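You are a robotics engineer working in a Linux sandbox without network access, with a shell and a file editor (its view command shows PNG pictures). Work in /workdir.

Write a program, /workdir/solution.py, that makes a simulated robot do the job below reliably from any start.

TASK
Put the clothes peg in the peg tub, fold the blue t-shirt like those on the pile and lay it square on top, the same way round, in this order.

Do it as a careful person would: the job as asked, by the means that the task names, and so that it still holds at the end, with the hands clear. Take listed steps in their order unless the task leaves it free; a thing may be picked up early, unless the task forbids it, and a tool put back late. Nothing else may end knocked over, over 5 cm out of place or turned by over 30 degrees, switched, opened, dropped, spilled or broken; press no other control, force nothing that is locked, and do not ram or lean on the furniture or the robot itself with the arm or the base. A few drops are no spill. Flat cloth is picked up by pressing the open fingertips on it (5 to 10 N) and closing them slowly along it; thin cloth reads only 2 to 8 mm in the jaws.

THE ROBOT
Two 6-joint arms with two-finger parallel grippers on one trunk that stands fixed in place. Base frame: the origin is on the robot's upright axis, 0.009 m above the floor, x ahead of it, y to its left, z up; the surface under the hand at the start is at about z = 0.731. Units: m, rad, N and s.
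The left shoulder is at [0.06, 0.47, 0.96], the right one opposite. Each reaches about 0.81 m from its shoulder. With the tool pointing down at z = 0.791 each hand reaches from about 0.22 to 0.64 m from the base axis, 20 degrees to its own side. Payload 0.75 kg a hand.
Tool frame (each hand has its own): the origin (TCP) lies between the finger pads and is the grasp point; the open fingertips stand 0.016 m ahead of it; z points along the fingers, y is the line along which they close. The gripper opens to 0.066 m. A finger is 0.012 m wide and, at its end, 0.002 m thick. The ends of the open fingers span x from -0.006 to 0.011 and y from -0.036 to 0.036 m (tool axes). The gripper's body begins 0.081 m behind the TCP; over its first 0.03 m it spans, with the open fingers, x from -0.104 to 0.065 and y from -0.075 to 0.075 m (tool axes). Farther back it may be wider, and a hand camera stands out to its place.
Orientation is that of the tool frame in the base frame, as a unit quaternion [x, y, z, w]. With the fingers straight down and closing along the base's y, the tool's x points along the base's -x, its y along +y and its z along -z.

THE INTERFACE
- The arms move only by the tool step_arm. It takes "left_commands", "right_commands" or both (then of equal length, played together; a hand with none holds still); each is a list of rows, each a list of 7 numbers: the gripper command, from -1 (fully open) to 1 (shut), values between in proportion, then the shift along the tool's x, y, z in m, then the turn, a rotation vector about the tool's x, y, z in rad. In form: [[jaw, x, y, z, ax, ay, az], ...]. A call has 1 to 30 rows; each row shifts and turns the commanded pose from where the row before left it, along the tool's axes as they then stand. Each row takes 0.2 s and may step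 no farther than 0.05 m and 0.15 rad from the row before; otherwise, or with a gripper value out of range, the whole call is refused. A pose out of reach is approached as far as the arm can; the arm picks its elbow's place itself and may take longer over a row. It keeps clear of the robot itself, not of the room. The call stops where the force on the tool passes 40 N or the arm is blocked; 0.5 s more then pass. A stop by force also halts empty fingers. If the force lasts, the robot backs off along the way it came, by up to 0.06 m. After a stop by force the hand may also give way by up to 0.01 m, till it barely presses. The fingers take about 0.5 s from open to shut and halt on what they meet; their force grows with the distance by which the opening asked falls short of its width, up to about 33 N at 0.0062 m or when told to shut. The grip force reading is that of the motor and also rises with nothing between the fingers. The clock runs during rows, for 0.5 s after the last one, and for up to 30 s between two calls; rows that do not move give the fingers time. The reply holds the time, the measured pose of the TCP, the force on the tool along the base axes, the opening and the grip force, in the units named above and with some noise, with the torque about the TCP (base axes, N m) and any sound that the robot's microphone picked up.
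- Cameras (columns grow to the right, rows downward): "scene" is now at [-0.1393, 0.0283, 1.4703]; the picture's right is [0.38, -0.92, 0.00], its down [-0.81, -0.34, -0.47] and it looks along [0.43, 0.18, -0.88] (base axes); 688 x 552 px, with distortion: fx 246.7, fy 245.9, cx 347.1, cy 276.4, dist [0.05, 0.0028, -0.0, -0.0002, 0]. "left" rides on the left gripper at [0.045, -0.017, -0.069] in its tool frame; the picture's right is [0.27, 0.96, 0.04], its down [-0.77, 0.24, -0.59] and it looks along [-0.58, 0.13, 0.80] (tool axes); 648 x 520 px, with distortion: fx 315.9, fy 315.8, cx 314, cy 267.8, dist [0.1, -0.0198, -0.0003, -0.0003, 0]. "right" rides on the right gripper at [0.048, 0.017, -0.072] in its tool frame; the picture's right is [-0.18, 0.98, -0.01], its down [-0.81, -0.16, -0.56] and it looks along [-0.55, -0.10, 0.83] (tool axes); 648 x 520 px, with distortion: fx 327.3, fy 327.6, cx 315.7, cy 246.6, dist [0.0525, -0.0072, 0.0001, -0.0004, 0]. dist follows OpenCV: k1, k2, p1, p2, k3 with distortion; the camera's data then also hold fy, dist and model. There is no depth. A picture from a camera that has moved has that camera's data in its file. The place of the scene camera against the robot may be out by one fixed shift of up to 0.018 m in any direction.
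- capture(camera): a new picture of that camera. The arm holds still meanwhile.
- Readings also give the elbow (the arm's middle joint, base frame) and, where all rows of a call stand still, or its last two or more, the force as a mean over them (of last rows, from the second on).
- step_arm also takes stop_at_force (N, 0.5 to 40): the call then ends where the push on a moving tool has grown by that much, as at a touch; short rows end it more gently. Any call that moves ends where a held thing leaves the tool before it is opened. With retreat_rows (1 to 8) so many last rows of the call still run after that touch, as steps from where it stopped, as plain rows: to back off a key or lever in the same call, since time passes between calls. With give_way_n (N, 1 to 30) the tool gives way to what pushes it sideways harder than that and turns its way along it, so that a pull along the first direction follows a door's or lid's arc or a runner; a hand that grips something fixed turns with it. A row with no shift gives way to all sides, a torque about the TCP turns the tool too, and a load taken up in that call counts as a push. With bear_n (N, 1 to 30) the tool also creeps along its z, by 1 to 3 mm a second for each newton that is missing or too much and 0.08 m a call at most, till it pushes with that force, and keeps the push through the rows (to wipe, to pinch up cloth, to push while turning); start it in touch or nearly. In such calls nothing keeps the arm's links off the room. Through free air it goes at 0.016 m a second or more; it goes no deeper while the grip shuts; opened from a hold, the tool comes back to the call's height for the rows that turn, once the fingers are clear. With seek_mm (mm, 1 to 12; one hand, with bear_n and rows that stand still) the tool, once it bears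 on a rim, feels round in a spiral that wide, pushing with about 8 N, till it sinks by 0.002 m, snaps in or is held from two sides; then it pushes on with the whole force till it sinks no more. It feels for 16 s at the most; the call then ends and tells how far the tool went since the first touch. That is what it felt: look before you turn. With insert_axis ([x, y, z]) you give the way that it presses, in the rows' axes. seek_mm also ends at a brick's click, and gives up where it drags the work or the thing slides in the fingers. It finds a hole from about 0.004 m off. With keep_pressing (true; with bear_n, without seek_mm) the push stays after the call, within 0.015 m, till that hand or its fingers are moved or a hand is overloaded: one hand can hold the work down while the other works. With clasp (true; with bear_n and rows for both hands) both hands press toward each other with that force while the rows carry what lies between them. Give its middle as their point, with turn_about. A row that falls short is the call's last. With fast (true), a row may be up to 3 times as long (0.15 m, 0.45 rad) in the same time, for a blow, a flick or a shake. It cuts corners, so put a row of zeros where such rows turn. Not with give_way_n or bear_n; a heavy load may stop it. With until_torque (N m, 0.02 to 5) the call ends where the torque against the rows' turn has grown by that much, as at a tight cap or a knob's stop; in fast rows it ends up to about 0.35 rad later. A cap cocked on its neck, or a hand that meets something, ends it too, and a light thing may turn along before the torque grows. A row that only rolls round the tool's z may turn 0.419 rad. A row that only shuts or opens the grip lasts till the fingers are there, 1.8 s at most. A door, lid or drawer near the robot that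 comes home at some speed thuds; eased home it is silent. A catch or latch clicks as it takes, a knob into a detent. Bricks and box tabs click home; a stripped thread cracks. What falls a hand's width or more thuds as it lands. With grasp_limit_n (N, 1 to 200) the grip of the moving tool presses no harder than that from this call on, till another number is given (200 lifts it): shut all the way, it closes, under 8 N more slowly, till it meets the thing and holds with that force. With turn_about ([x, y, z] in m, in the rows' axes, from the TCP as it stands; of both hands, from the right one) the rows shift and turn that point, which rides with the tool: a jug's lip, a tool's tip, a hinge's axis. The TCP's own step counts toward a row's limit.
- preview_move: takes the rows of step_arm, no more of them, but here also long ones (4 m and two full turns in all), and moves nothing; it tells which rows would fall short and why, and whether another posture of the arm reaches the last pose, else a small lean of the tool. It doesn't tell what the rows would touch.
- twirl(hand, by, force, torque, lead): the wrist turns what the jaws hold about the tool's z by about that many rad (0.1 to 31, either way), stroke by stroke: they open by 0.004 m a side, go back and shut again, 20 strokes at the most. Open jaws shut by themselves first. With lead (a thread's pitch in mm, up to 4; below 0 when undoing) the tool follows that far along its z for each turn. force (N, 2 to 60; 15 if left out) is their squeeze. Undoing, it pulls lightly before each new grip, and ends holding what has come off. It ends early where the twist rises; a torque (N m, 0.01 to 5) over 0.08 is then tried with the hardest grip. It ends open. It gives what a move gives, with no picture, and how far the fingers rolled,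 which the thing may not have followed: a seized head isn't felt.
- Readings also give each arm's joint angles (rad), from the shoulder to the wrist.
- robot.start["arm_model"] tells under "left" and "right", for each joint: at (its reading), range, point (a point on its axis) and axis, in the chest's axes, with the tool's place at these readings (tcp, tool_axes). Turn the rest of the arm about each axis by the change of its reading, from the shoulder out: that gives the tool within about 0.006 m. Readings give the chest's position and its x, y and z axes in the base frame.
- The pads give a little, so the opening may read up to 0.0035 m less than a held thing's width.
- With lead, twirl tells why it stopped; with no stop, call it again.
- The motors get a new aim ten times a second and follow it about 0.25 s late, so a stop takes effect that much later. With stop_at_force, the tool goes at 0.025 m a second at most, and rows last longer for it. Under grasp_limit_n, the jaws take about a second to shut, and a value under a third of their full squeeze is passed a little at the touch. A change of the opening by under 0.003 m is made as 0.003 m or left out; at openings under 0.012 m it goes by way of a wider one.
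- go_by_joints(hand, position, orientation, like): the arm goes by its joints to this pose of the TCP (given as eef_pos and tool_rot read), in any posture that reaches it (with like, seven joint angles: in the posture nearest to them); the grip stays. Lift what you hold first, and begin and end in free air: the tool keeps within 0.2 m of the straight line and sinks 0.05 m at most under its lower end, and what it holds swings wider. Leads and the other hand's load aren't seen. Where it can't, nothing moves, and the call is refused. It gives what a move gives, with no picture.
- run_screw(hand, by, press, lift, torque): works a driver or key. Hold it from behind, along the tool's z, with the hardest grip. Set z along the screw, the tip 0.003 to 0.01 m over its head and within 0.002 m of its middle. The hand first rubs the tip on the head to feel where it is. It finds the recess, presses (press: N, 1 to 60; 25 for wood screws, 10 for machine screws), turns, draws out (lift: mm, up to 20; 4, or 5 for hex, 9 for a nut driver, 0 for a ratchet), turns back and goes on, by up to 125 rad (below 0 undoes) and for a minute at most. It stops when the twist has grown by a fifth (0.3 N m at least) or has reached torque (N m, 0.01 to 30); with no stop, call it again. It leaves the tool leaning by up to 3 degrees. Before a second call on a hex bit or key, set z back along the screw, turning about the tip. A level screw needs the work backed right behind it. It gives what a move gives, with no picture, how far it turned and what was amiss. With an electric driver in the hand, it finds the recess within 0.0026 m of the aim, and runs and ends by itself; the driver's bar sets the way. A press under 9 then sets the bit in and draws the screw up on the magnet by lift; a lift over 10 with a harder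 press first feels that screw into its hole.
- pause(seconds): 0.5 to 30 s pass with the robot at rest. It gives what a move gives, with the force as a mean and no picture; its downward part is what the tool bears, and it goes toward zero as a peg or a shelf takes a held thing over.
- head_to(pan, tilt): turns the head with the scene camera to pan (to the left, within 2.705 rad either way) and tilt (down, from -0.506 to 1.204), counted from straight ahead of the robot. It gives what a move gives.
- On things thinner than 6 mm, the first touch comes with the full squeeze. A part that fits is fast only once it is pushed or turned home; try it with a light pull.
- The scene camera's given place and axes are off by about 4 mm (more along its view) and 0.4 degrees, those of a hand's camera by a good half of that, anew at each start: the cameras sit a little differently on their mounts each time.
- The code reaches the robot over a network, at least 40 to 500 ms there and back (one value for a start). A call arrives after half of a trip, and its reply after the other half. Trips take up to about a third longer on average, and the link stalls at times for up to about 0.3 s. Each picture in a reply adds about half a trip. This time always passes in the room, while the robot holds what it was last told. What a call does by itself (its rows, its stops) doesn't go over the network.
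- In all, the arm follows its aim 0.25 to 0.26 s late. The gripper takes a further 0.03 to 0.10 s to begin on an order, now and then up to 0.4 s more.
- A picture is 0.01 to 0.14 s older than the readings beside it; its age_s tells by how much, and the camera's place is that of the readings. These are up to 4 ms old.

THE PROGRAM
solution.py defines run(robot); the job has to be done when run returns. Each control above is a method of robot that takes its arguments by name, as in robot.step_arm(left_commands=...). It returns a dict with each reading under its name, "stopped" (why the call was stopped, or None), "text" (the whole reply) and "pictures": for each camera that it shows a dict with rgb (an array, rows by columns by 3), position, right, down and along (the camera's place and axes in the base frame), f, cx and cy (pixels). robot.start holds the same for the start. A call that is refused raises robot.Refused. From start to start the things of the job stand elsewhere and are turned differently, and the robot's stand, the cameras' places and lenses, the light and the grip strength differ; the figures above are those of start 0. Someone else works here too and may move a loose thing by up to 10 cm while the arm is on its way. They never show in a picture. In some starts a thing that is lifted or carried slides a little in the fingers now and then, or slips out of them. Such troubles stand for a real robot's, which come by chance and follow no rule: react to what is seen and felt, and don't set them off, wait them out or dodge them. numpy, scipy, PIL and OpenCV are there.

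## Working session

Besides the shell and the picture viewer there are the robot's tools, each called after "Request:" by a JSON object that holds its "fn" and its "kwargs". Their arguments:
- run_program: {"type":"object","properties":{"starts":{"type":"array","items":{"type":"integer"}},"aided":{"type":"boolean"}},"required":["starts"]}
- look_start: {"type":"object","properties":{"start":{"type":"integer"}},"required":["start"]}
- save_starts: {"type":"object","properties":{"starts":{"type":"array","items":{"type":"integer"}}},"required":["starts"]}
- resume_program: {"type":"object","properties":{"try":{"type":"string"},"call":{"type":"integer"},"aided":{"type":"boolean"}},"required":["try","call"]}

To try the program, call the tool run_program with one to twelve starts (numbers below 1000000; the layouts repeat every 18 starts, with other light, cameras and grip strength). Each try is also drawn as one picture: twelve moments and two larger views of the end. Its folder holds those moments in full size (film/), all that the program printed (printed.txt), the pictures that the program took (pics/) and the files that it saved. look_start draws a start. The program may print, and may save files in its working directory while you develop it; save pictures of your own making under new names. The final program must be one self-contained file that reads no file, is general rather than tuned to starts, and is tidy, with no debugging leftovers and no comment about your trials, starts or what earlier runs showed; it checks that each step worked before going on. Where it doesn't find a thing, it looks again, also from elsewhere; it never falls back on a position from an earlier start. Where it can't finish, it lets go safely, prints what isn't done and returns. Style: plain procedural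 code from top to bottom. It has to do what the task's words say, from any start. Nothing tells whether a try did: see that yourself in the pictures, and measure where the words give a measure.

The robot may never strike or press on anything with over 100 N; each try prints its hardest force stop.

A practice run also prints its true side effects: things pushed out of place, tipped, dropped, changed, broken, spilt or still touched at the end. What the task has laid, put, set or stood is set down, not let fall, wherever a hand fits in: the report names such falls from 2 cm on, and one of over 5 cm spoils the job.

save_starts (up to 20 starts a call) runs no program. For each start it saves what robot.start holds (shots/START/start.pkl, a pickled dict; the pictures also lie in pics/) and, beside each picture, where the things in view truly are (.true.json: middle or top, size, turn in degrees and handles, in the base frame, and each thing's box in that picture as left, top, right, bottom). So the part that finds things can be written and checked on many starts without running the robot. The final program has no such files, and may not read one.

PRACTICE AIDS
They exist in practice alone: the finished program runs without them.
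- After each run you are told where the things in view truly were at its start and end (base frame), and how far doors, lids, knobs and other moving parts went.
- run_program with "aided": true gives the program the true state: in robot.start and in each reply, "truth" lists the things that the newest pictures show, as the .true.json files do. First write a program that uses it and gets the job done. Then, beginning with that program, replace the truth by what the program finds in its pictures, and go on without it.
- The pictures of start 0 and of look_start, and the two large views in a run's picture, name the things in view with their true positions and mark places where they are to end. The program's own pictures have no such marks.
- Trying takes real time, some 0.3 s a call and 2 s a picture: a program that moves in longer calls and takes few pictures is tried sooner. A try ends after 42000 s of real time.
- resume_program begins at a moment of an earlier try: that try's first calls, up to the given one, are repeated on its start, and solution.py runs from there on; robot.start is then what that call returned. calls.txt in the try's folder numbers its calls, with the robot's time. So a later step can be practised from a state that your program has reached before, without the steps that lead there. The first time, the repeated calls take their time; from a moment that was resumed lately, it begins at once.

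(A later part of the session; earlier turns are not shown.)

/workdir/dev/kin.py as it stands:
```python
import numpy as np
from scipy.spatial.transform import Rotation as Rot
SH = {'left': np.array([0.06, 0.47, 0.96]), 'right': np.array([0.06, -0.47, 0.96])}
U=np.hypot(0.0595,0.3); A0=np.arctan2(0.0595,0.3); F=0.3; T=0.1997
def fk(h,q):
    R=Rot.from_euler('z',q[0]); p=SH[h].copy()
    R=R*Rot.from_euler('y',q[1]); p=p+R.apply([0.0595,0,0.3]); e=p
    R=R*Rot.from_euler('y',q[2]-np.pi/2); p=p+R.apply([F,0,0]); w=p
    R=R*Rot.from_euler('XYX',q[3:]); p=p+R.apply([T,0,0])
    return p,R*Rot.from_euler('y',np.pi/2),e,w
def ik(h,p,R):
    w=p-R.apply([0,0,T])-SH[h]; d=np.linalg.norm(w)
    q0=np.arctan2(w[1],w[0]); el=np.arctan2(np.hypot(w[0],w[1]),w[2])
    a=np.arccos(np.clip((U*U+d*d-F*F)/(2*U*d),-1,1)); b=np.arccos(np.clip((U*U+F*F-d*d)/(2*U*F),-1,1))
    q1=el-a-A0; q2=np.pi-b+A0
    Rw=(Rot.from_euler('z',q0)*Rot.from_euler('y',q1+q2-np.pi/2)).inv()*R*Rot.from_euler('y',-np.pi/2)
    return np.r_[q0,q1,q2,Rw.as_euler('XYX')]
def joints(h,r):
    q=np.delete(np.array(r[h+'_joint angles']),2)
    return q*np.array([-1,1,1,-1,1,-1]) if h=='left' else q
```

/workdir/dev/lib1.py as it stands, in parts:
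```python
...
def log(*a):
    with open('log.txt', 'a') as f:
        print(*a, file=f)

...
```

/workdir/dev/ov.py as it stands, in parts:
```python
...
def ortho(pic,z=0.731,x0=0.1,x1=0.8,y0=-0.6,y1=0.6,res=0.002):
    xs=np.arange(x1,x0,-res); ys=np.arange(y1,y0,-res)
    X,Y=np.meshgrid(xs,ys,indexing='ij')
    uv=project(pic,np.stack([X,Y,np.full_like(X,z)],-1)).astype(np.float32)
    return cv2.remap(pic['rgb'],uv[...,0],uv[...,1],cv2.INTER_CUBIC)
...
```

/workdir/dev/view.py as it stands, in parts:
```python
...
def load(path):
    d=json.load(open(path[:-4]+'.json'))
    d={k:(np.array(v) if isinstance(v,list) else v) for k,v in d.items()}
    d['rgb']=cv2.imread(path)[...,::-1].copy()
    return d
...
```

```bash
cd /workdir; cat > dev/sag.py <<'E'
import pickle,sys; sys.path.insert(0,'dev')
from kin import *
from scipy.optimize import least_squares
np.set_printoptions(precision=4,suppress=True,linewidth=170)
for run in ('005_start6','005_start7','005_start12'):
  L=pickle.load(open(f'runs/{run}/log.pkl','rb'))
  st=pickle.load(open('shots/%s/start.pkl'%run[9:],'rb'))
  print(run,[i for i,l in enumerate(L) if 'reach' in l[2]['text']])
  for h in ('left','right'):
    P0=np.array(st[h+'_eef_pos']); Q0=Rot.from_quat(st[h+'_tool_rot'])
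    def res(x,full=False):
        dR=Rot.from_rotvec(x[3:6]); out=[]; ep=[]
        q=joints(h,st); prev=ik(h,P0+x[:3],dR*Q0)
        for l in L:
            p,qq=l[1][h]; p=P0+x[:3]+dR.apply(p-P0); R=dR*Rot.from_quat(qq)
            qc=ik(h,p,R); qm=joints(h,l[2])
            re=0.0595*np.cos(qc[1])+0.3*np.sin(qc[1]); rw=0.3*np.sin(qc[1]+qc[2])
            g=np.array([0,x[12]*re+x[13]*rw,x[14]*rw,0,0,0])
            q=np.clip(q,qc+g-x[6:12],qc+g+x[6:12])
            out.append(qm-q); ep.append(fk(h,q)[0]-fk(h,qm)[0]) if full else 0; q=qm
        if full: return np.array(out),np.array(ep)
        return np.array(out)[1::2].ravel()
    s=least_squares(res,np.r_[np.zeros(6),np.full(6,.008),0,0,0],loss='soft_l1',f_scale=0.003,diff_step=None,max_nfev=12)
    o,ep=res(s.x,True)
    print(h,'dp',s.x[:3],'R0',(Rot.from_rotvec(s.x[3:6])*Q0).as_quat(),'fr',s.x[6:12],'g',s.x[12:]); print('    res',o[1::2].std(0),o[::2].std(0),ep[1::2].std(0),ep[::2].std(0))
E
python3 dev/sag.py
```

```text
005_start6 []
left dp [ 0.0021 -0.0021  0.0091] R0 [ 0.0012  1.     -0.0005 -0.0016] fr [0.0048 0.0101 0.0108 0.0026 0.0054 0.0069] g [0.0319 0.0308 0.0545]
    res [0.0021 0.0035 0.0051 0.0035 0.0044 0.0039] [0.0041 0.0058 0.0065 0.0053 0.0058 0.0063] [0.0009 0.0007 0.0012] [0.0014 0.0013 0.0023]
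right dp [0.0025 0.0026 0.0121] R0 [-0.0013  1.      0.0031  0.0053] fr [0.0041 0.0115 0.0087 0.0037 0.0045 0.0063] g [0.0499 0.0532 0.0573]
    res [0.0015 0.004  0.0051 0.0056 0.0051 0.0055] [0.0035 0.0068 0.0071 0.0072 0.0042 0.0059] [0.0009 0.0007 0.0014] [0.0016 0.0018 0.0038]
005_start7 []
left dp [0.001  0.0001 0.008 ] R0 [ 0.0029  1.     -0.     -0.0008] fr [0.0054 0.0099 0.0123 0.0029 0.0066 0.0079] g [0.0636 0.0257 0.0519]
    res [0.0018 0.0028 0.0043 0.0039 0.0047 0.0036] [0.0034 0.0062 0.009  0.006  0.0062 0.0071] [0.0006 0.0006 0.0015] [0.002  0.0013 0.0034]
right dp [0.0006 0.001  0.0103] R0 [-0.0036  1.      0.0003  0.002 ] fr [0.0067 0.0108 0.0103 0.0038 0.0038 0.007 ] g [0.0519 0.0441 0.0415]
    res [0.0012 0.0043 0.0049 0.0036 0.0047 0.0045] [0.0029 0.0061 0.0058 0.0046 0.0061 0.0059] [0.0009 0.0007 0.0014] [0.0016 0.0014 0.0027]
005_start12 []
left dp [-0.0003 -0.0011  0.0094] R0 [0.0017 1.     0.001  0.0006] fr [0.0114 0.0081 0.0126 0.0052 0.0058 0.0092] g [0.0323 0.0466 0.0373]
    res [0.0015 0.006  0.0082 0.0056 0.0059 0.0068] [0.0069 0.0079 0.0103 0.0066 0.0076 0.0082] [0.0011 0.0009 0.0021] [0.0018 0.0031 0.0041]
right dp [0.0002 0.001  0.0099] R0 [-0.003   1.     -0.0018 -0.0006] fr [0.0129 0.0106 0.009  0.0038 0.0051 0.0035] g [0.0544 0.0262 0.0435]
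    res [0.0014 0.0046 0.008  0.0029 0.0052 0.005 ] [0.0097 0.005  0.0078 0.0049 0.0059 0.0066] [0.0012 0.0011 0.0019] [0.0027 0.004  0.0024]
```

```bash
cd /workdir
cat > dev/lib2.py <<'E'
import numpy as np, cv2, time, pickle
from scipy.spatial.transform import Rotation as Rot

HANDS = ('left', 'right')
S = {'log': []}
SH = {'left': np.array([0.06, 0.47, 0.96]), 'right': np.array([0.06, -0.47, 0.96])}
V = lambda *a: np.array(a, float)
UP = V(0, 0, 1)
UPPER, CRANK, FORE, TOOL = np.hypot(0.0595, 0.3), np.arctan2(0.0595, 0.3), 0.3, 0.1997
TIP = 0.016
FRICTION = V(0.004, 0.010, 0.010)
DOWN = Rot.from_quat([0, 1, 0, 0])
rad = np.radians

def log(*a):
    with open('log.txt', 'a') as f:
        print(*a, file=f)

def thing(name, r=None):
    return [t for t in (r or S['robot'].start)['truth'] if t['name'] == name][-1]

def jaw_of(w):
    return float(np.clip(1 - 2 * w / 0.066, -1, 1))

def pose(h):
    """fingertip middle and tool rotation"""
    r = S['r']; R = Rot.from_quat(r[h + '_tool_rot'])
    return np.array(r[h + '_eef_pos']) + R.apply([0, 0, TIP]), R

def arm_angles(h, p, R):
    w = p - R.apply([0, 0, TOOL + TIP]) - SH[h]; d = np.linalg.norm(w)
    a = np.arccos(np.clip((UPPER**2 + d * d - FORE**2) / (2 * UPPER * d), -1, 1))
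    b = np.arccos(np.clip((UPPER**2 + FORE**2 - d * d) / (2 * UPPER * FORE), -1, 1))
    return V(np.arctan2(w[1], w[0]), np.arctan2(np.hypot(w[0], w[1]), w[2]) - a, np.pi - b)

def stretch(h, p, R):
    return np.linalg.norm(p - R.apply([0, 0, TOOL + TIP]) - SH[h])

def command_for(h, p, R, slack):
    q = arm_angles(h, p, R)
    out, side = V(np.cos(q[0]), np.sin(q[0]), 0), V(-np.sin(q[0]), np.cos(q[0]), 0)
    re, rw = UPPER * np.sin(q[1]), FORE * np.sin(q[1] + q[2])
    elbow = SH[h] + re * out + UPPER * np.cos(q[1]) * UP
    dq = FRICTION * slack - V(0, 0.048 * re + 0.04 * rw, 0.048 * rw)
    p = p - R.apply([0, 0, TIP])
    for pivot, turn in ((elbow, side * dq[2]), (SH[h], side * dq[1] + UP * dq[0])):
        T = Rot.from_rotvec(turn); p = pivot + T.apply(p - pivot); R = T * R
    return p, R

def init(robot, state=None):
    S['robot'] = robot; S['r'] = robot.start; S['t0'] = time.time()
    if state:
        S.update(pickle.loads(state)); return
    S['aim'] = {h: pose(h) for h in HANDS}
    S['slack'] = {h: np.zeros(3) for h in HANDS}
    S['cmd'] = {h: (command_for(h, *pose(h), 0)[0], DOWN) for h in HANDS}
    S['open'] = {h: 0.066 for h in HANDS}

def down(yaw=0.0, lean=0.0, lean_dir=0.0):
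    """degrees; yaw 0 closes along y; the fingers point toward lean_dir"""
    yaw, lean, lean_dir = rad([yaw, lean, lean_dir])
    return Rot.from_rotvec(V(np.sin(lean_dir), -np.cos(lean_dir), 0) * lean) * Rot.from_euler('z', yaw) * DOWN

def show(tag, hs):
    r = S['r']
    for h in hs:
        p, R = pose(h); c, C = S['aim'][h]
        log('%3d %-7s t%5.1f %s' % (S.get('calls', 0), tag, r['time_s'], h[0]), np.round(p * 1000).astype(int), 'e', np.round((p - c) * 1000).astype(int), '%.1f' % np.degrees((R * C.inv()).magnitude()), 'Fz', r[h + '_ft_force'][2], 'w %.1f' % (1000 * r[h + '_gripper_width']), 's%.3f' % stretch(h, c, C), r['stopped'] or '')
    for l in r['text'].split('\n'):
        if not l.startswith(('left_', 'right_', 'chest', 'head', 'time_s', 'left joints', 'right joints')): log('    !', l)

def count():
    S['calls'] = S.get('calls', 0) + 1
    S['log'].append((S['calls'], pickle.dumps({k: v for k, v in S.items() if k not in ('log', 'robot', 'r', 't0')})))
    pickle.dump(dict(S['log']), open('state.pkl', 'wb'))

def move(tag='move', step=0.04, n=1, kw={}, **paths):
    """paths: hand -> list of (tip, R, opening); None keeps"""
    rows = {h: [] for h in paths}
    for k in range(len(next(iter(paths.values())))):
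        legs = {}
        m = n
        for h in paths:
            p, R, w = (list(paths[h][k]) + [None, None])[:3]
            p0, R0 = S['aim'][h]
            p = p0 if p is None else np.array(p, float); R = R0 if R is None else R; w = S['open'][h] if w is None else w
            rv = (R0.inv() * R).as_rotvec()
            legs[h] = (p0, R0, p - p0, rv, S['open'][h], w)
            m = int(max(m, np.ceil(np.linalg.norm(p - p0) / step), np.ceil(np.linalg.norm(rv) / 0.125)))
            S['open'][h] = w
        for i in range(1, m + 1):
            new = {}
            parts = 1
            for h, (p0, R0, d, rv, w0, w) in legs.items():
                aim = (p0 + d * i / m, R0 * Rot.from_rotvec(rv * i / m))
                S['slack'][h] = np.clip(S['slack'][h] + (arm_angles(h, *aim) - arm_angles(h, *S['aim'][h])) / 0.008, -1, 1)
                S['aim'][h] = aim
                new[h] = command_for(h, *aim, S['slack'][h])
                c, C = S['cmd'][h]
                parts = int(max(parts, np.ceil(np.linalg.norm(new[h][0] - c) / 0.0495), np.ceil((C.inv() * new[h][1]).magnitude() / 0.149)))
            for h, (p0, R0, d, rv, w0, w) in legs.items():
                c, C = S['cmd'][h]; turn = (C.inv() * new[h][1]).as_rotvec() / parts
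                for j in range(parts):
                    shift = (C * Rot.from_rotvec(turn * j)).inv().apply((new[h][0] - c) / parts)
                    rows[h].append([jaw_of(w0 + (w - w0) * i / m)] + shift.tolist() + turn.tolist())
                S['cmd'][h] = new[h]
    N = len(next(iter(rows.values())))
    for i in range(0, N, 30):
        S['r'] = S['robot'].step_arm(**{h + '_commands': rows[h][i:i + 30] for h in rows}, **kw)
        count()
        if S['r']['stopped'] or (i + 30 < N and 'reach' in S['r']['text']):
            show(tag + '*', paths)
    show(tag, paths)

def snap(*cams):
    for c in cams:
        r = S['robot'].capture(camera=c); count()
    return r

def head(pan=0.0, tilt=0.95):
    S['r'] = S['robot'].head_to(pan=pan, tilt=tilt); count()

def shirt_log(r):
    t = [t for t in r['truth'] if t['name'] == 'blue t-shirt']
    if t:
        t = t[0]; mm = lambda a: np.round(np.array(a) * 1000).astype(int).tolist()
        log('   shirt c', mm(t['centre']), 'own', mm(t['own_corners']), 'neck', mm(t['neck']), 'top', t['top_z'], 'open', t['lies_open'], 'corners', mm(t['corners']))
        return t
E
cat dev/lib2.py > solution.py; cat >> solution.py <<'E'

def run(robot):
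    init(robot); head()
    zt=thing('clothes peg')['foot_top_z'][0]
    t=thing('blue t-shirt'); c=np.array(t['own_corners']); hem=(c[0]+c[1])/2; hem[2]=zt
    v=c[1]-c[0]; v[2]=0; v/=np.linalg.norm(v); u=np.cross(UP,v)
    P=lambda a,b: hem+u*a+v*b
    k=int(abs(hem[1]-0.07)>0.003)
    w=[0.02,0.032][k]
    tests=[(P(0.02,0.15),down(-25,40,-25),P(0.02,-0.15),down(35,45,35)),
           (P(0.40,0.14),down(-60,0),P(0.40,-0.14),down(60,0)),
           (P(0.22,0.10),down(0,0),P(0.22,-0.10),down(45,30,45)),
           (P(0.13,0.163),down(0,15),P(0.13,-0.163),down(0,35,0)),]
    for a,A,b,B in tests:
        move(left=[(a+UP*.1,A,w),(a+UP*.02,)],right=[(b+UP*.1,B,w),(b+UP*.02,)])
        for d in (0,-0.015,-0.03):
            move('d%d'%(d*1000),left=[(a+UP*d,)],right=[(b+UP*d,)])
        move('close',n=4,left=[(None,None,0)],right=[(None,None,0)])
        move('lift',step=0.02,left=[(a+UP*.05,)],right=[(b+UP*.05,)])
        snap('left','right')
        move('lay',step=0.02,left=[(a+UP*.008,),(None,None,w)],right=[(b+UP*.008,),(None,None,w)])
        move('up',left=[(a+UP*.1,)],right=[(b+UP*.1,)])
        shirt_log(snap('scene'))
E
```

```text
(no output)
```

Request:
{"fn": "run_program", "kwargs": {"starts": [2,6], "aided": true}}

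```text
start 2: the program ran to its end; ended at 63 s after 45 calls; force stops 2, the hardest at 50 N; side effects: none; picture: runs/006_start2/film.png
truly, at the start (base frame, m): clothes peg middle [0.546, -0.133, 0.743], turned 3.0 degrees; peg tub top [0.541, 0.366, 0.739], turned -102.0 degrees; blue t-shirt middle [0.438, 0.065, 0.737], its own corners (two of the hem, then the upper outer ends) [[0.673, -0.096, 0.737], [0.666, 0.236, 0.737], [0.318, 0.315, 0.738], [0.328, -0.189, 0.738]], the middle of its top edge [0.235, 0.061, 0.737], 100% lying open; oil bottle middle [0.385, 0.476, 0.79], turned -104.0 degrees; shaker cap middle [0.246, 0.43, 0.745], turned -131.0 degrees; peg tub middle [0.541, 0.366, 0.754], turned -102.0 degrees; vinegar bottle middle [0.465, 0.481, 0.79], turned -73.0 degrees; folded yellow t-shirt middle [0.37, -0.349, 0.766], turned -97.0 degrees; folded white t-shirt middle [0.368, -0.352, 0.745], turned -100.0 degrees; shaker cap middle [0.225, 0.555, 0.745], turned -72.0 degrees
truly, at the end (base frame, m): clothes peg middle [0.546, -0.133, 0.743], turned 3.0 degrees; peg tub top [0.541, 0.366, 0.739], turned -102.0 degrees; blue t-shirt middle [0.461, 0.069, 0.737], its own corners (two of the hem, then the upper outer ends) [[0.69, -0.078, 0.737], [0.668, 0.241, 0.738], [0.338, 0.315, 0.738], [0.366, -0.186, 0.738]], the middle of its top edge [0.263, 0.059, 0.737], 100% lying open; peg tub middle [0.541, 0.366, 0.754], turned -102.0 degrees; vinegar bottle middle [0.465, 0.481, 0.79], turned -73.0 degrees; oil bottle middle [0.385, 0.476, 0.79], turned -104.0 degrees; folded yellow t-shirt middle [0.37, -0.349, 0.766], turned -97.0 degrees; folded white t-shirt middle [0.368, -0.352, 0.745], turned -100.0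 degrees; red cap middle [0.538, 0.557, 0.746], turned -97.0 degrees; shaker cap middle [0.246, 0.43, 0.745], turned -131.0 degrees; green cap middle [0.527, 0.627, 0.746], turned -91.0 degrees; cruet stand middle [0.378, 0.609, 0.809], turned -89.0 degrees

start 6: the program ran to its end; ended at 59 s after 45 calls; force stops 1, the hardest at 42 N; side effects: none; picture: runs/006_start6/film.png
truly, at the start (base frame, m): clothes peg middle [0.554, -0.206, 0.743], turned 8.0 degrees; peg tub top [0.588, 0.268, 0.738], turned -111.0 degrees; blue t-shirt middle [0.446, 0.02, 0.736], its own corners (two of the hem, then the upper outer ends) [[0.664, -0.163, 0.736], [0.689, 0.169, 0.736], [0.351, 0.281, 0.737], [0.312, -0.222, 0.737]], the middle of its top edge [0.243, 0.036, 0.736], 100% lying open; oil bottle middle [0.404, 0.397, 0.788], turned -90.0 degrees; vinegar bottle middle [0.507, 0.378, 0.788], turned -96.0 degrees; peg tub middle [0.588, 0.268, 0.754], turned -111.0 degrees; folded yellow t-shirt middle [0.366, -0.365, 0.765], turned -94.0 degrees; shaker cap middle [0.282, 0.401, 0.744], turned -75.0 degrees; folded white t-shirt middle [0.364, -0.362, 0.744], turned -97.0 degrees; red cap middle [0.531, 0.445, 0.745], turned -39.0 degrees; shaker cap middle [0.3, 0.518, 0.744], turned -109.0 degrees
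truly, at the end (base frame, m): clothes peg middle [0.554, -0.206, 0.743], turned 8.0 degrees; peg tub top [0.581, 0.271, 0.738], turned -112.0 degrees; blue t-shirt middle [0.478, 0.0, 0.738], its own corners (two of the hem, then the upper outer ends) [[0.652, -0.172, 0.736], [0.701, 0.131, 0.745], [0.391, 0.252, 0.735], [0.394, -0.228, 0.735]], the middle of its top edge [0.289, 0.009, 0.736], 91% lying open; peg tub middle [0.581, 0.271, 0.754], turned -112.0 degrees; vinegar bottle middle [0.507, 0.378, 0.788], turned -96.0 degrees; oil bottle middle [0.404, 0.397, 0.788], turned -90.0 degrees; red cap middle [0.531, 0.445, 0.745], turned -39.0 degrees; folded yellow t-shirt middle [0.366, -0.365, 0.765], turned -94.0 degrees; folded white t-shirt middle [0.364, -0.362, 0.744], turned -97.0 degrees; shaker cap middle [0.282, 0.401, 0.744], turned -75.0 degrees; green cap middle [0.597, 0.562, 0.745], turned -118.0 degrees; cruet stand middle [0.439, 0.568, 0.806], turned -94.0 degrees; shaker cap middle [0.3, 0.518, 0.744], turned -109.0 degrees
```

```bash
cd /workdir; cat runs/006_start2/log.txt | cut -c1-170; grep -E 'd-30|lift|!' runs/006_start6/log.txt; W=330 C=6 python3 dev/view.py runs/006_start2 runs/006_start6
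```

```text
  2 move    t  6.2 l [647 220 755] e [0 1 0] 0.2 Fz 1.3 w 19.4 s0.501 
  2 move    t  6.2 r [652 -77 756] e [-1  3  1] 0.6 Fz 1.0 w 19.7 s0.559 
  3 d0      t  7.0 l [650 219 741] e [ 4 -1  6] 0.8 Fz 5.0 w 19.4 s0.503 
  3 d0      t  7.0 r [656 -75 746] e [ 3  6 11] 1.3 Fz 6.0 w 19.7 s0.562 
  4 d-15    t  7.8 l [659 216 741] e [13 -4 21] 2.9 Fz 12.9 w 19.4 s0.505 
  4 d-15    t  7.8 r [662 -71 746] e [ 9  9 26] 3.0 Fz 11.6 w 19.7 s0.564 
  5 d-30    t  8.6 l [666 213 741] e [20 -6 36] 4.5 Fz 19.6 w 19.4 s0.507 
  5 d-30    t  8.6 r [668 -67 745] e [15 13 40] 4.5 Fz 17.7 w 19.6 s0.566 
  6 close   t 11.0 l [668 213 741] e [22 -6 36] 4.9 Fz 18.6 w 1.7 s0.507 
  6 close   t 11.0 r [667 -64 745] e [15 17 40] 5.2 Fz 15.0 w 0.0 s0.566 
  7 lift    t 12.6 l [645 221 779] e [-1  1 -6] 0.6 Fz -1.3 w 1.7 s0.499 
  7 lift    t 12.6 r [650 -77 777] e [-3  4 -8] 0.8 Fz -1.6 w 0.0 s0.557 
 10 lay     t 14.5 l [647 221 742] e [ 1  1 -1] 0.2 Fz 0.8 w 19.7 s0.502 
 10 lay     t 14.5 r [653 -75 746] e [0 6 3] 0.7 Fz 2.7 w 20.1 s0.561 
 11 up      t 15.7 l [647 221 830] e [ 1  1 -5] 0.3 Fz -1.9 w 19.7 s0.501 
 11 up      t 15.7 r [649 -79 823] e [ -3   2 -12] 1.1 Fz -0.7 w 20.1 s0.558 
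   shirt c [458, 71, 737] own [[689, -75, 737], [664, 242, 738], [343, 320, 738], [351, -184, 739]] neck [258, 66, 737] top 0.752 open 1.0 corners [[351, -184, 739], [689
 13 move    t 18.9 l [265 204 752] e [-2  2 -3] 0.6 Fz 0.7 w 19.7 s0.339 
 13 move    t 18.9 r [272 -78 754] e [-1  0 -1] 0.2 Fz 0.2 w 20.1 s0.446 
 14 d0      t 19.7 l [265 204 735] e [-2  2  0] 0.6 Fz 12.8 w 19.6 s0.339 
 14 d0      t 19.7 r [271 -79 734] e [-1 -1 -1] 0.3 Fz 8.1 w 19.7 s0.446 
 15 d-15*   t 20.7 l [265 204 735] e [-2  2 15] 0.6 Fz 7.6 w 19.6 s0.340 stopped in row 1 (left hand): the force on the tool passed its limit at 50 N (the readings are fr
 15 d-15*   t 20.7 r [271 -80 734] e [-2 -1 14] 0.6 Fz -0.2 w 20.1 s0.446 stopped in row 1 (left hand): the force on the tool passed its limit at 50 N (the readings are f
    ! stops so far: 1, the hardest at 50 N
    ! stopped in row 1 (left hand): the force on the tool passed its limit at 50 N (the readings are from after the stop); the commanded pose is now the measured one
 15 d-15    t 20.7 l [265 204 735] e [-2  2 15] 0.6 Fz 7.6 w 19.6 s0.340 stopped in row 1 (left hand): the force on the tool passed its limit at 50 N (the readings are fr
 15 d-15    t 20.7 r [271 -80 734] e [-2 -1 14] 0.6 Fz -0.2 w 20.1 s0.446 stopped in row 1 (left hand): the force on the tool passed its limit at 50 N (the readings are f
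    ! stops so far: 1, the hardest at 50 N
    ! stopped in row 1 (left hand): the force on the tool passed its limit at 50 N (the readings are from after the stop); the commanded pose is now the measured one
 16 d-30*   t 21.9 l [265 204 735] e [-2  2 30] 0.7 Fz 7.6 w 19.6 s0.341 stopped in row 1 (left hand): the force on the tool passed its limit at 44 N (the readings are fr
 16 d-30*   t 21.9 r [272 -79 734] e [-1  0 29] 0.4 Fz 5.7 w 20.1 s0.447 stopped in row 1 (left hand): the force on the tool passed its limit at 44 N (the readings are fr
    ! stops so far: 2, the hardest at 50 N
    ! stopped in row 1 (left hand): the force on the tool passed its limit at 44 N (the readings are from after the stop); the commanded pose is now the measured one
 16 d-30    t 21.9 l [265 204 735] e [-2  2 30] 0.7 Fz 7.6 w 19.6 s0.341 stopped in row 1 (left hand): the force on the tool passed its limit at 44 N (the readings are fr
 16 d-30    t 21.9 r [272 -79 734] e [-1  0 29] 0.4 Fz 5.7 w 20.1 s0.447 stopped in row 1 (left hand): the force on the tool passed its limit at 44 N (the readings are fr
    ! stops so far: 2, the hardest at 50 N
    ! stopped in row 1 (left hand): the force on the tool passed its limit at 44 N (the readings are from after the stop); the commanded pose is now the measured one
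 17 close   t 23.8 l [265 204 735] e [-2  3 30] 0.8 Fz 0.0 w 0.0 s0.341 
 17 close   t 23.8 r [272 -78 734] e [-1  1 29] 0.2 Fz 0.2 w 0.0 s0.447 
    ! stops so far: 2, the hardest at 50 N
 18 lift    t 25.4 l [264 204 816] e [-2  2 31] 0.8 Fz -1.3 w 0.0 s0.341 
 18 lift    t 25.4 r [271 -79 815] e [-1  0 30] 0.3 Fz -1.2 w 0.0 s0.447 
    ! stops so far: 2, the hardest at 50 N
 21 lay     t 27.4 l [264 205 775] e [-2  3 32] 0.9 Fz 0.9 w 20.1 s0.339 
 21 lay     t 27.4 r [271 -78 775] e [-1  0 32] 0.4 Fz 0.2 w 20.1 s0.446 
    ! stops so far: 2, the hardest at 50 N
 22 up      t 28.6 l [268 200 866] e [ 1 -2 31] 1.2 Fz -1.3 w 20.1 s0.351 
 22 up      t 28.6 r [272 -76 868] e [-1  2 33] 0.4 Fz -1.6 w 20.1 s0.455 
    ! stops so far: 2, the hardest at 50 N
   shirt c [458, 71, 737] own [[689, -75, 737], [664, 242, 738], [343, 320, 738], [351, -184, 739]] neck [258, 66, 737] top 0.752 open 1.0 corners [[351, -184, 739], [689
 24 move    t 31.5 l [448 169 791] e [ 1  3 36] 0.5 Fz 0.4 w 20.1 s0.493 
 24 move    t 31.5 r [453 -38 789] e [ 1 -4 34] 0.2 Fz 2.0 w 20.1 s0.478 
    ! stops so far: 2, the hardest at 50 N
 25 d0      t 32.3 l [449 168 771] e [ 2  2 36] 0.5 Fz 1.3 w 20.1 s0.493 
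 25 d0      t 32.3 r [452 -39 766] e [ 0 -5 31] 0.6 Fz 1.8 w 20.1 s0.479 
    ! stops so far: 2, the hardest at 50 N
 26 d-15    t 33.1 l [448 169 755] e [ 1  3 35] 0.4 Fz 1.0 w 20.1 s0.493 
 26 d-15    t 33.1 r [455 -38 753] e [ 3 -3 33] 0.5 Fz 0.8 w 20.1 s0.481 
    ! stops so far: 2, the hardest at 50 N
 27 d-30    t 34.0 l [449 167 740] e [ 2  2 35] 0.5 Fz 0.9 w 20.1 s0.494 
 27 d-30    t 34.0 r [456 -35 743] e [ 4 -1 38] 0.7 Fz 4.3 w 20.1 s0.483 
    ! stops so far: 2, the hardest at 50 N
 28 close   t 41.0 l [448 169 739] e [ 1  3 34] 0.1 Fz 0.7 w 0.0 s0.494 
 28 close   t 41.0 r [458 -34 743] e [ 6  1 38] 1.1 Fz 2.6 w 0.0 s0.483 
    ! stops so far: 2, the hardest at 50 N
 29 lift    t 42.5 l [448 169 815] e [ 0  4 30] 0.4 Fz -1.5 w 0.0 s0.495 
 29 lift    t 42.5 r [451 -41 809] e [ 0 -6 24] 1.0 Fz -1.3 w 0.0 s0.478 
    ! stops so far: 2, the hardest at 50 N
 32 lay     t 44.4 l [449 169 777] e [ 2  3 34] 0.5 Fz 1.0 w 20.1 s0.493 
 32 lay     t 44.4 r [454 -38 777] e [ 2 -3 34] 0.5 Fz 1.5 w 20.1 s0.479 
    ! stops so far: 2, the hardest at 50 N
 33 up      t 45.6 l [452 166 865] e [ 4  1 30] 0.5 Fz -1.4 w 20.1 s0.501 
 33 up      t 45.6 r [457 -36 866] e [ 5 -1 31] 0.6 Fz -0.9 w 20.1 s0.482 
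    ! stops so far: 2, the hardest at 50 N
   shirt c [461, 70, 737] own [[688, -78, 737], [666, 242, 738], [338, 315, 738], [366, -186, 738]] neck [263, 59, 737] top 0.752 open 1.0 corners [[366, -186, 738], [688
 35 move    t 48.4 l [537 232 787] e [ 1  2 32] 0.4 Fz -0.2 w 20.1 s0.484 
 35 move    t 48.4 r [546 -98 790] e [ 3 -2 35] 0.4 Fz 0.7 w 20.1 s0.520 
    ! stops so far: 2, the hardest at 50 N
 36 d0      t 49.2 l [538 232 768] e [ 1  1 33] 0.4 Fz 1.1 w 20.1 s0.484 
 36 d0      t 49.2 r [545 -98 768] e [ 2 -2 33] 0.6 Fz 0.3 w 20.1 s0.521 
    ! stops so far: 2, the hardest at 50 N
 37 d-15    t 50.0 l [538 231 754] e [ 2  1 34] 0.6 Fz 1.3 w 20.1 s0.485 
 37 d-15    t 50.0 r [546 -98 755] e [ 3 -2 35] 0.8 Fz 0.8 w 20.1 s0.523 
    ! stops so far: 2, the hardest at 50 N
 38 d-30    t 50.8 l [539 232 740] e [ 3  2 35] 0.4 Fz 1.4 w 20.1 s0.486 
 38 d-30    t 50.8 r [548 -97 741] e [ 5 -1 36] 0.7 Fz 3.0 w 19.9 s0.525 
    ! stops so far: 2, the hardest at 50 N
 39 close   t 58.2 l [540 232 739] e [ 4  2 34] 0.5 Fz 1.2 w 0.0 s0.486 
 39 close   t 58.2 r [549 -94 741] e [ 6  2 36] 0.9 Fz 0.8 w 0.0 s0.525 
    ! stops so far: 2, the hardest at 50 N
 40 lift    t 59.8 l [535 234 813] e [-1  4 28] 0.3 Fz -1.2 w 0.0 s0.485 
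 40 lift    t 59.8 r [ 543 -100  810] e [ 0 -4 25] 0.7 Fz -1.0 w 0.0 s0.519 
    ! stops so far: 2, the hardest at 50 N
 43 lay     t 61.7 l [537 233 778] e [ 1  3 35] 0.6 Fz 1.4 w 20.1 s0.484 
 43 lay     t 61.7 r [547 -97 778] e [ 4 -1 35] 0.7 Fz 1.0 w 20.1 s0.520 
    ! stops so far: 2, the hardest at 50 N
 44 up      t 62.9 l [539 232 867] e [ 3  1 32] 0.3 Fz -0.6 w 20.1 s0.491 
 44 up      t 62.9 r [545 -97 864] e [ 2 -2 29] 0.7 Fz -1.1 w 20.1 s0.521 
    ! stops so far: 2, the hardest at 50 N
   shirt c [461, 69, 737] own [[690, -78, 737], [668, 241, 738], [338, 315, 738], [366, -186, 738]] neck [263, 59, 737] top 0.752 open 1.0 corners [[366, -186, 738], [690
  5 d-30    t  7.1 l [681 147 736] e [13 -7 32] 3.2 Fz 22.9 w 31.7 s0.554 
  5 d-30    t  7.1 r [ 665 -137  741] e [20  8 37] 4.3 Fz 18.0 w 31.9 s0.528 
  7 lift    t 11.3 l [665 153 776] e [-3 -1 -8] 0.5 Fz -2.1 w 1.3 s0.547 
  7 lift    t 11.3 r [ 643 -142  777] e [-2  3 -7] 0.6 Fz -1.7 w 2.1 s0.519 
    ! stops so far: 1, the hardest at 42 N
    ! stopped in row 1 (left hand): the force on the tool passed its limit at 42 N (the readings are from after the stop); the commanded pose is now the measured one
    ! stops so far: 1, the hardest at 42 N
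    ! stopped in row 1 (left hand): the force on the tool passed its limit at 42 N (the readings are from after the stop); the commanded pose is now the measured one
 16 d-30    t 22.4 l [286 177 731] e [-2  4 27] 0.2 Fz 30.9 w 31.9 s0.377 
 16 d-30    t 22.4 r [ 265 -109  734] e [-2 -2 30] 0.4 Fz 27.6 w 31.7 s0.420 
    ! stops so far: 1, the hardest at 42 N
    ! stops so far: 1, the hardest at 42 N
 18 lift    t 25.9 l [287 175 800] e [-2  3 16] 0.5 Fz -0.8 w 0.0 s0.377 
 18 lift    t 25.9 r [ 266 -108  800] e [-1 -1 16] 0.8 Fz -0.4 w 0.0 s0.420 
    ! stops so far: 1, the hardest at 42 N
    ! stops so far: 1, the hardest at 42 N
    ! stops so far: 1, the hardest at 42 N
    ! stops so far: 1, the hardest at 42 N
    ! stops so far: 1, the hardest at 42 N
    ! stops so far: 1, the hardest at 42 N
 27 d-30    t 36.1 l [470 118 732] e [ 5 -1 28] 1.7 Fz 10.4 w 32.1 s0.537 
 27 d-30    t 36.1 r [457 -73 739] e [ 8  7 35] 2.6 Fz 12.1 w 31.9 s0.449 
    ! stops so far: 1, the hardest at 42 N
    ! stops so far: 1, the hardest at 42 N
 29 lift    t 40.3 l [465 123 800] e [ 1  3 16] 0.4 Fz -1.2 w 0.0 s0.537 
 29 lift    t 40.3 r [450 -83 800] e [ 0 -2 16] 0.2 Fz -1.8 w 1.7 s0.443 
    ! stops so far: 1, the hardest at 42 N
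    ! stops so far: 1, the hardest at 42 N
    ! stops so far: 1, the hardest at 42 N
    ! stops so far: 1, the hardest at 42 N
    ! stops so far: 1, the hardest at 42 N
    ! stops so far: 1, the hardest at 42 N
 38 d-30    t 50.6 l [563 178 736] e [ 4  2 32] 0.9 Fz 17.4 w 32.7 s0.534 
 38 d-30    t 50.6 r [ 543 -146  739] e [ 8  3 35] 2.1 Fz 12.7 w 31.9 s0.482 
    ! stops so far: 1, the hardest at 42 N
    ! stops so far: 1, the hardest at 42 N
 40 lift    t 54.5 l [560 181 797] e [ 1  6 13] 0.5 Fz -1.7 w 0.0 s0.533 
 40 lift    t 54.5 r [ 534 -152  799] e [ 0 -3 15] 0.4 Fz -1.5 w 2.1 s0.475 
    ! stops so far: 1, the hardest at 42 N
    ! stops so far: 1, the hardest at 42 N
    ! stops so far: 1, the hardest at 42 N
```

View /workdir/dev/t.png

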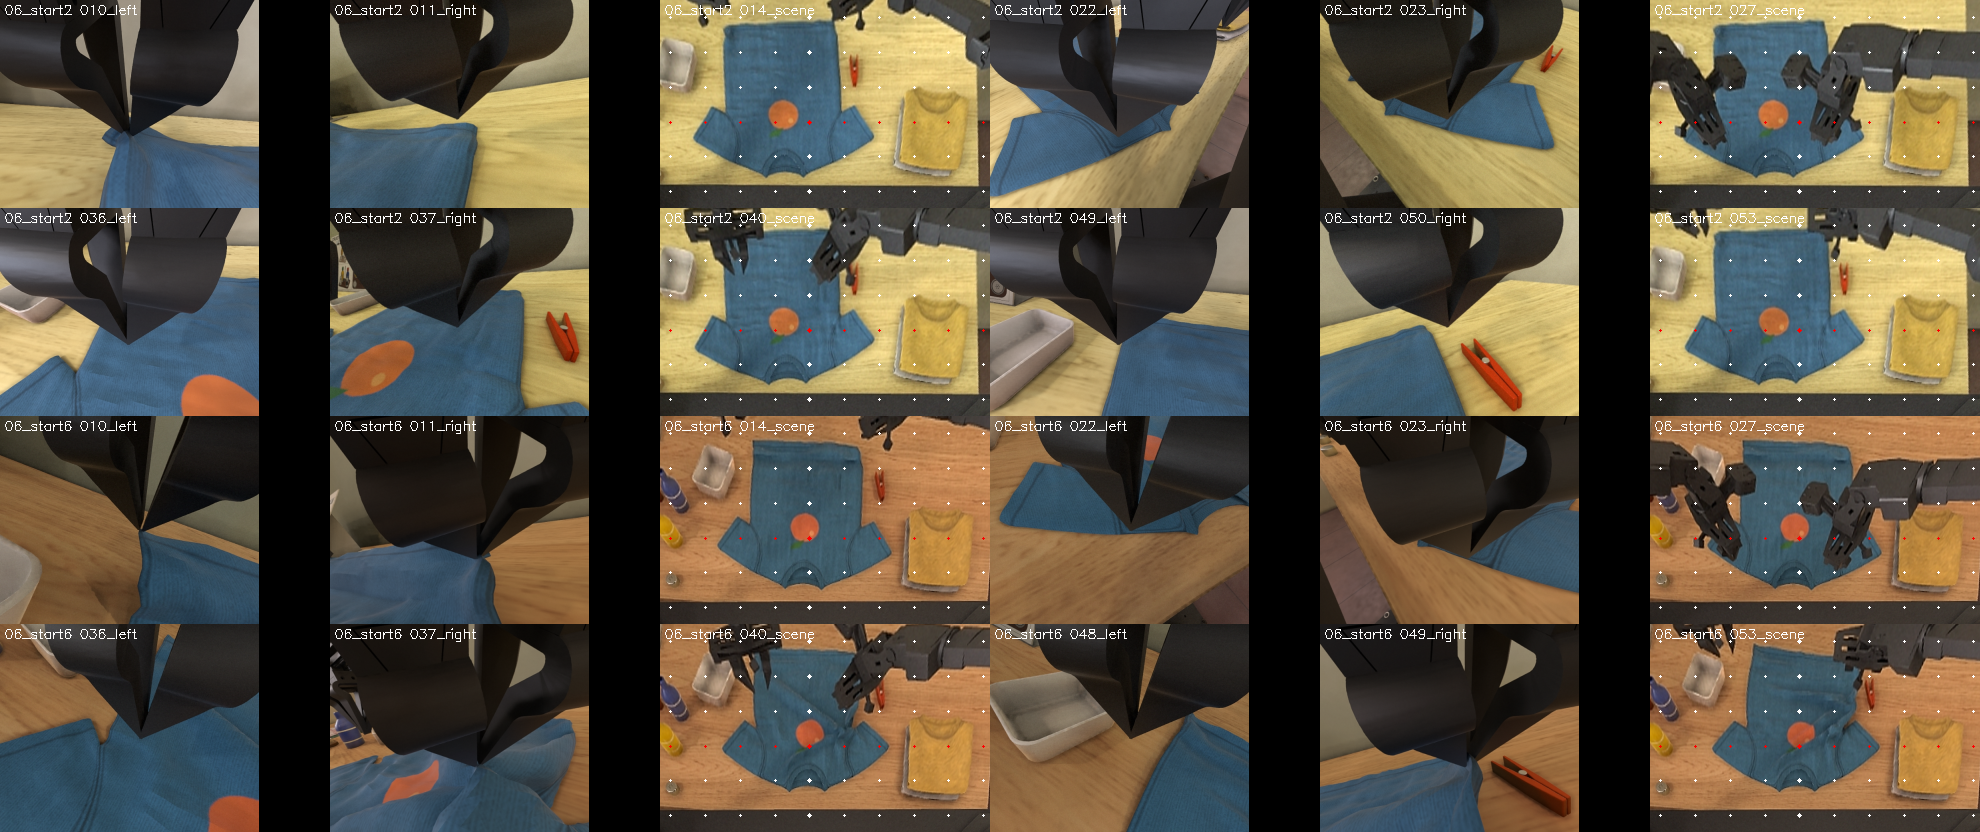

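```bash
cd /workdir; sed -i "s/'left joints', 'right joints'))/'left joints', 'right joints', 'stops so far'))/; s/, r\['stopped'\] or '')$/)/" dev/lib2.py
cat dev/lib2.py > solution.py; cat >> solution.py <<'E'

def run(robot):
    init(robot); head()
    zt=thing('clothes peg')['foot_top_z'][0]
    D=[]
    move(left=[([.35,.5,1.0],DOWN)],right=[([.4,-.4,.95],DOWN)])
    for b,B,dd in [(V(.58,-.40,zt),down(10,0),.005),(V(.62,-.3,zt),down(17,30,17),.007),(V(.70,-.25,zt),down(19,50,19),.009),(V(.74,-.25,zt),down(18,60,18),.009),(V(.58,-.3,zt),down(90,35,90),.006),(V(.45,-.19,zt),down(90,0),.004),(V(.25,-.2,zt),down(30,0),.002)]:
        move(right=[(b+UP*.13,B,.03),(b+UP*.015,)])
        for i in range(5):
            move('d%d'%i,right=[(b+UP*(0.004-dd*i),)]); D.append((S['cmd']['right'],{k:v for k,v in S['r'].items() if k!='truth'}))
        move('up',right=[(b+UP*.05,)]); D.append((S['cmd']['right'],{k:v for k,v in S['r'].items() if k!='truth'}))
        move('wait',n=4,right=[(b+UP*.05,)]); D.append((S['cmd']['right'],{k:v for k,v in S['r'].items() if k!='truth'}))
        move('up',right=[(b+UP*.13,)])
    pickle.dump(D,open('D.pkl','wb'))
    b=V(.62,-.3,zt)
    move(right=[(b+UP*.13,down(17,30,17),.03),(b+UP*.012,)])
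    move('bear',n=8,kw=dict(bear_n=6),right=[(None,)])
    move('bear',n=8,kw=dict(bear_n=6),right=[(None,)])
    move('still',n=2,right=[(None,)])
    move('up',right=[(b+UP*.13,),(b+UP*.1,)])
    move('touch',kw=dict(stop_at_force=4),right=[(b-UP*.02,)])
    move('up',right=[(b+UP*.13,),(b+UP*.1,)])
    head(-1.5,0.2)
E
```

```text
(no output)
```

Request:
{"fn": "run_program", "kwargs": {"starts": [2], "aided": true}}

```text
start 2: the program ran to its end; ended at 88 s after 73 calls; force stops 1, the hardest at 45 N; side effects: none; picture: runs/007_start2/film.png
truly, at the start (base frame, m): clothes peg middle [0.546, -0.133, 0.743], turned 3.0 degrees; peg tub top [0.541, 0.366, 0.739], turned -102.0 degrees; blue t-shirt middle [0.438, 0.065, 0.737], its own corners (two of the hem, then the upper outer ends) [[0.673, -0.096, 0.737], [0.666, 0.236, 0.737], [0.318, 0.315, 0.738], [0.328, -0.189, 0.738]], the middle of its top edge [0.235, 0.061, 0.737], 100% lying open; oil bottle middle [0.385, 0.476, 0.79], turned -104.0 degrees; shaker cap middle [0.246, 0.43, 0.745], turned -131.0 degrees; peg tub middle [0.541, 0.366, 0.754], turned -102.0 degrees; vinegar bottle middle [0.465, 0.481, 0.79], turned -73.0 degrees; folded yellow t-shirt middle [0.37, -0.349, 0.766], turned -97.0 degrees; folded white t-shirt middle [0.368, -0.352, 0.745], turned -100.0 degrees; shaker cap middle [0.225, 0.555, 0.745], turned -72.0 degrees
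truly, at the end (base frame, m): peg tub top [0.541, 0.366, 0.739], turned -102.0 degrees; blue t-shirt middle [0.438, 0.065, 0.737], its own corners (two of the hem, then the upper outer ends) [[0.673, -0.096, 0.737], [0.666, 0.236, 0.737], [0.318, 0.315, 0.738], [0.328, -0.189, 0.738]], the middle of its top edge [0.235, 0.061, 0.737], 100% lying open; oil bottle middle [0.385, 0.476, 0.79], turned -104.0 degrees; vinegar bottle middle [0.465, 0.481, 0.79], turned -73.0 degrees; cruet stand middle [0.378, 0.609, 0.809], turned -89.0 degrees; shaker cap middle [0.246, 0.43, 0.745], turned -131.0 degrees; peg tub middle [0.541, 0.366, 0.754], turned -102.0 degrees
```

```bash
cd /workdir; tail -n 12 runs/007_start2/log.txt | cut -c1-250; cat > dev/stiff.py <<'E'
import pickle,sys; sys.path.insert(0,'dev')
from kin import *
np.set_printoptions(precision=1,suppress=True,linewidth=170)
D=pickle.load(open('runs/007_start2/D.pkl','rb'))
TT=[];EE=[]
for i,((p,R),r) in enumerate(D):
    qc=ik('right',p,R); qm=joints('right',r); F=np.array(r['right_ft_force']); M=np.array(r['right_moment'])
    p0,R0=fk('right',qm)[:2]; tau=[]
    for j in range(6):
        q=qm.copy(); q[j]+=1e-5; p1,R1=fk('right',q)[:2]
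        tau.append(((p1-p0)@F+(R1*R0.inv()).as_rotvec()@M)/1e-5)
    TT.append(tau);EE.append(qm-qc)
    if i%7 in(0,4,5) and i<22: print(i%7,F,np.array(tau),(qm-qc)*1000)
TT=np.array(TT);EE=np.array(EE); m=np.arange(len(D))%7<5
for j in range(6):
    c=np.polyfit(TT[m,j],EE[m,j],1); print(j,'K %.0f off %.4f res %.4f'%(1/c[0],c[1],np.std(np.polyval(c,TT[m,j])-EE[m,j])))
E
python3 dev/stiff.py
```

```text
 61 d3      t 64.7 r [ 568  -29 1096] e [318 171 363] 82.2 Fz 0.4 w 29.9 s0.330
 62 d4      t 65.5 r [ 569  -27 1088] e [319 173 357] 81.8 Fz -0.3 w 29.9 s0.330
 63 up      t 66.5 r [ 538  -44 1131] e [288 156 346] 83.0 Fz 2.7 w 29.9 s0.333
 64 wait    t 67.9 r [ 539  -45 1129] e [289 155 344] 83.0 Fz 1.4 w 29.9 s0.333
 65 up      t 68.8 r [ 482  -62 1194] e [232 138 329] 83.5 Fz 2.6 w 29.9 s0.352
 66 move    t 72.0 r [ 606 -418 1039] e [ -14 -118  292] 83.5 Fz -0.5 w 29.9 s0.478
 67 bear    t 74.2 r [ 626 -419 1027] e [   6 -119  280] 83.1 Fz -0.1 w 29.9 s0.478
 68 bear    t 76.5 r [ 646 -424 1015] e [  26 -124  268] 83.2 Fz -0.2 w 29.9 s0.478
 69 still   t 77.5 r [ 646 -424 1015] e [  26 -124  268] 83.2 Fz -0.4 w 29.9 s0.478
 70 up      t 79.3 r [ 585 -447 1076] e [ -35 -147  241] 83.6 Fz -0.3 w 29.9 s0.481
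 71 touch   t 84.5 r [ 669 -424  998] e [  49 -124  283] 83.5 Fz 0.8 w 29.9 s0.481
 72 up      t 86.3 r [ 587 -448 1075] e [ -33 -148  240] 83.5 Fz -1.8 w 29.9 s0.481
0 [0.2 0.  0.7] [-0.  -0.4 -0.2 -0.  -0.  -0. ] [ 3.2 16.9  3.6 -0.  -3.6  9.7]
4 [-17.7  -2.5  25.9] [ 0.1 -9.7 -0.1  0.2  3.7 -0.2] [  3.2 -18.    9.   -0.   30.5   3.7]
5 [-0.6 -0.3 -0.8] [-0.1  0.5  0.4 -0.   0.1  0. ] [ 1.2 42.3 20.3  4.9 -5.4  0.8]
0 [-11.2  -3.6  11.6] [ 0.1 -4.   0.9  0.   1.1 -0. ] [-1.3  4.2  8.4 12.1 16.8 -3.1]
4 [-4.9 -1.2  7. ] [ 0.3 -2.9 -0.3  0.   0.3 -0. ] [ -0.3 -43.3  16.5   9.3  30.2  -7.4]
5 [ 2.2  0.7 -0.4] [ 0.  -0.1 -0.7 -0.  -0.4 -0. ] [-0.3 -2.9 -2.2  7.  24.6 -7.1]
0 [-3.5 -0.9  1.1] [ 0.1 -0.   0.7  0.   0.3  0. ] [   -1.9   -40.8    35.3 -3069.     -0.3  3070.4]
4 [-10.5  -4.   11.2] [-0.1 -5.2 -0.7  0.1 -0.3  0.1] [   -1.9   -58.7    29.8 -3097.6   -94.2  3100.1]
5 [ 3.3  1.8 -1.9] [ 0.4  0.7 -0.4  0.  -0.2 -0. ] [ -1.9  -0.8  -3.3   8.8  24.4 -12.4]
0 [-4.1 -1.3  2.4] [ 0.  -0.9  0.2  0.   0.   0. ] [    2.5   -38.6    33.4 -3142.5  -303.4  3143.4]
0 K 8 off -0.0255 res 0.1111
1 K 50 off 0.1031 res 0.1708
2 K -12 off -0.4385 res 0.7431
3 K 1 off -1.0726 res 1.3290
4 K 27 off -0.0575 res 0.4941
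5 K 0 off 1.5819 res 0.9613
```

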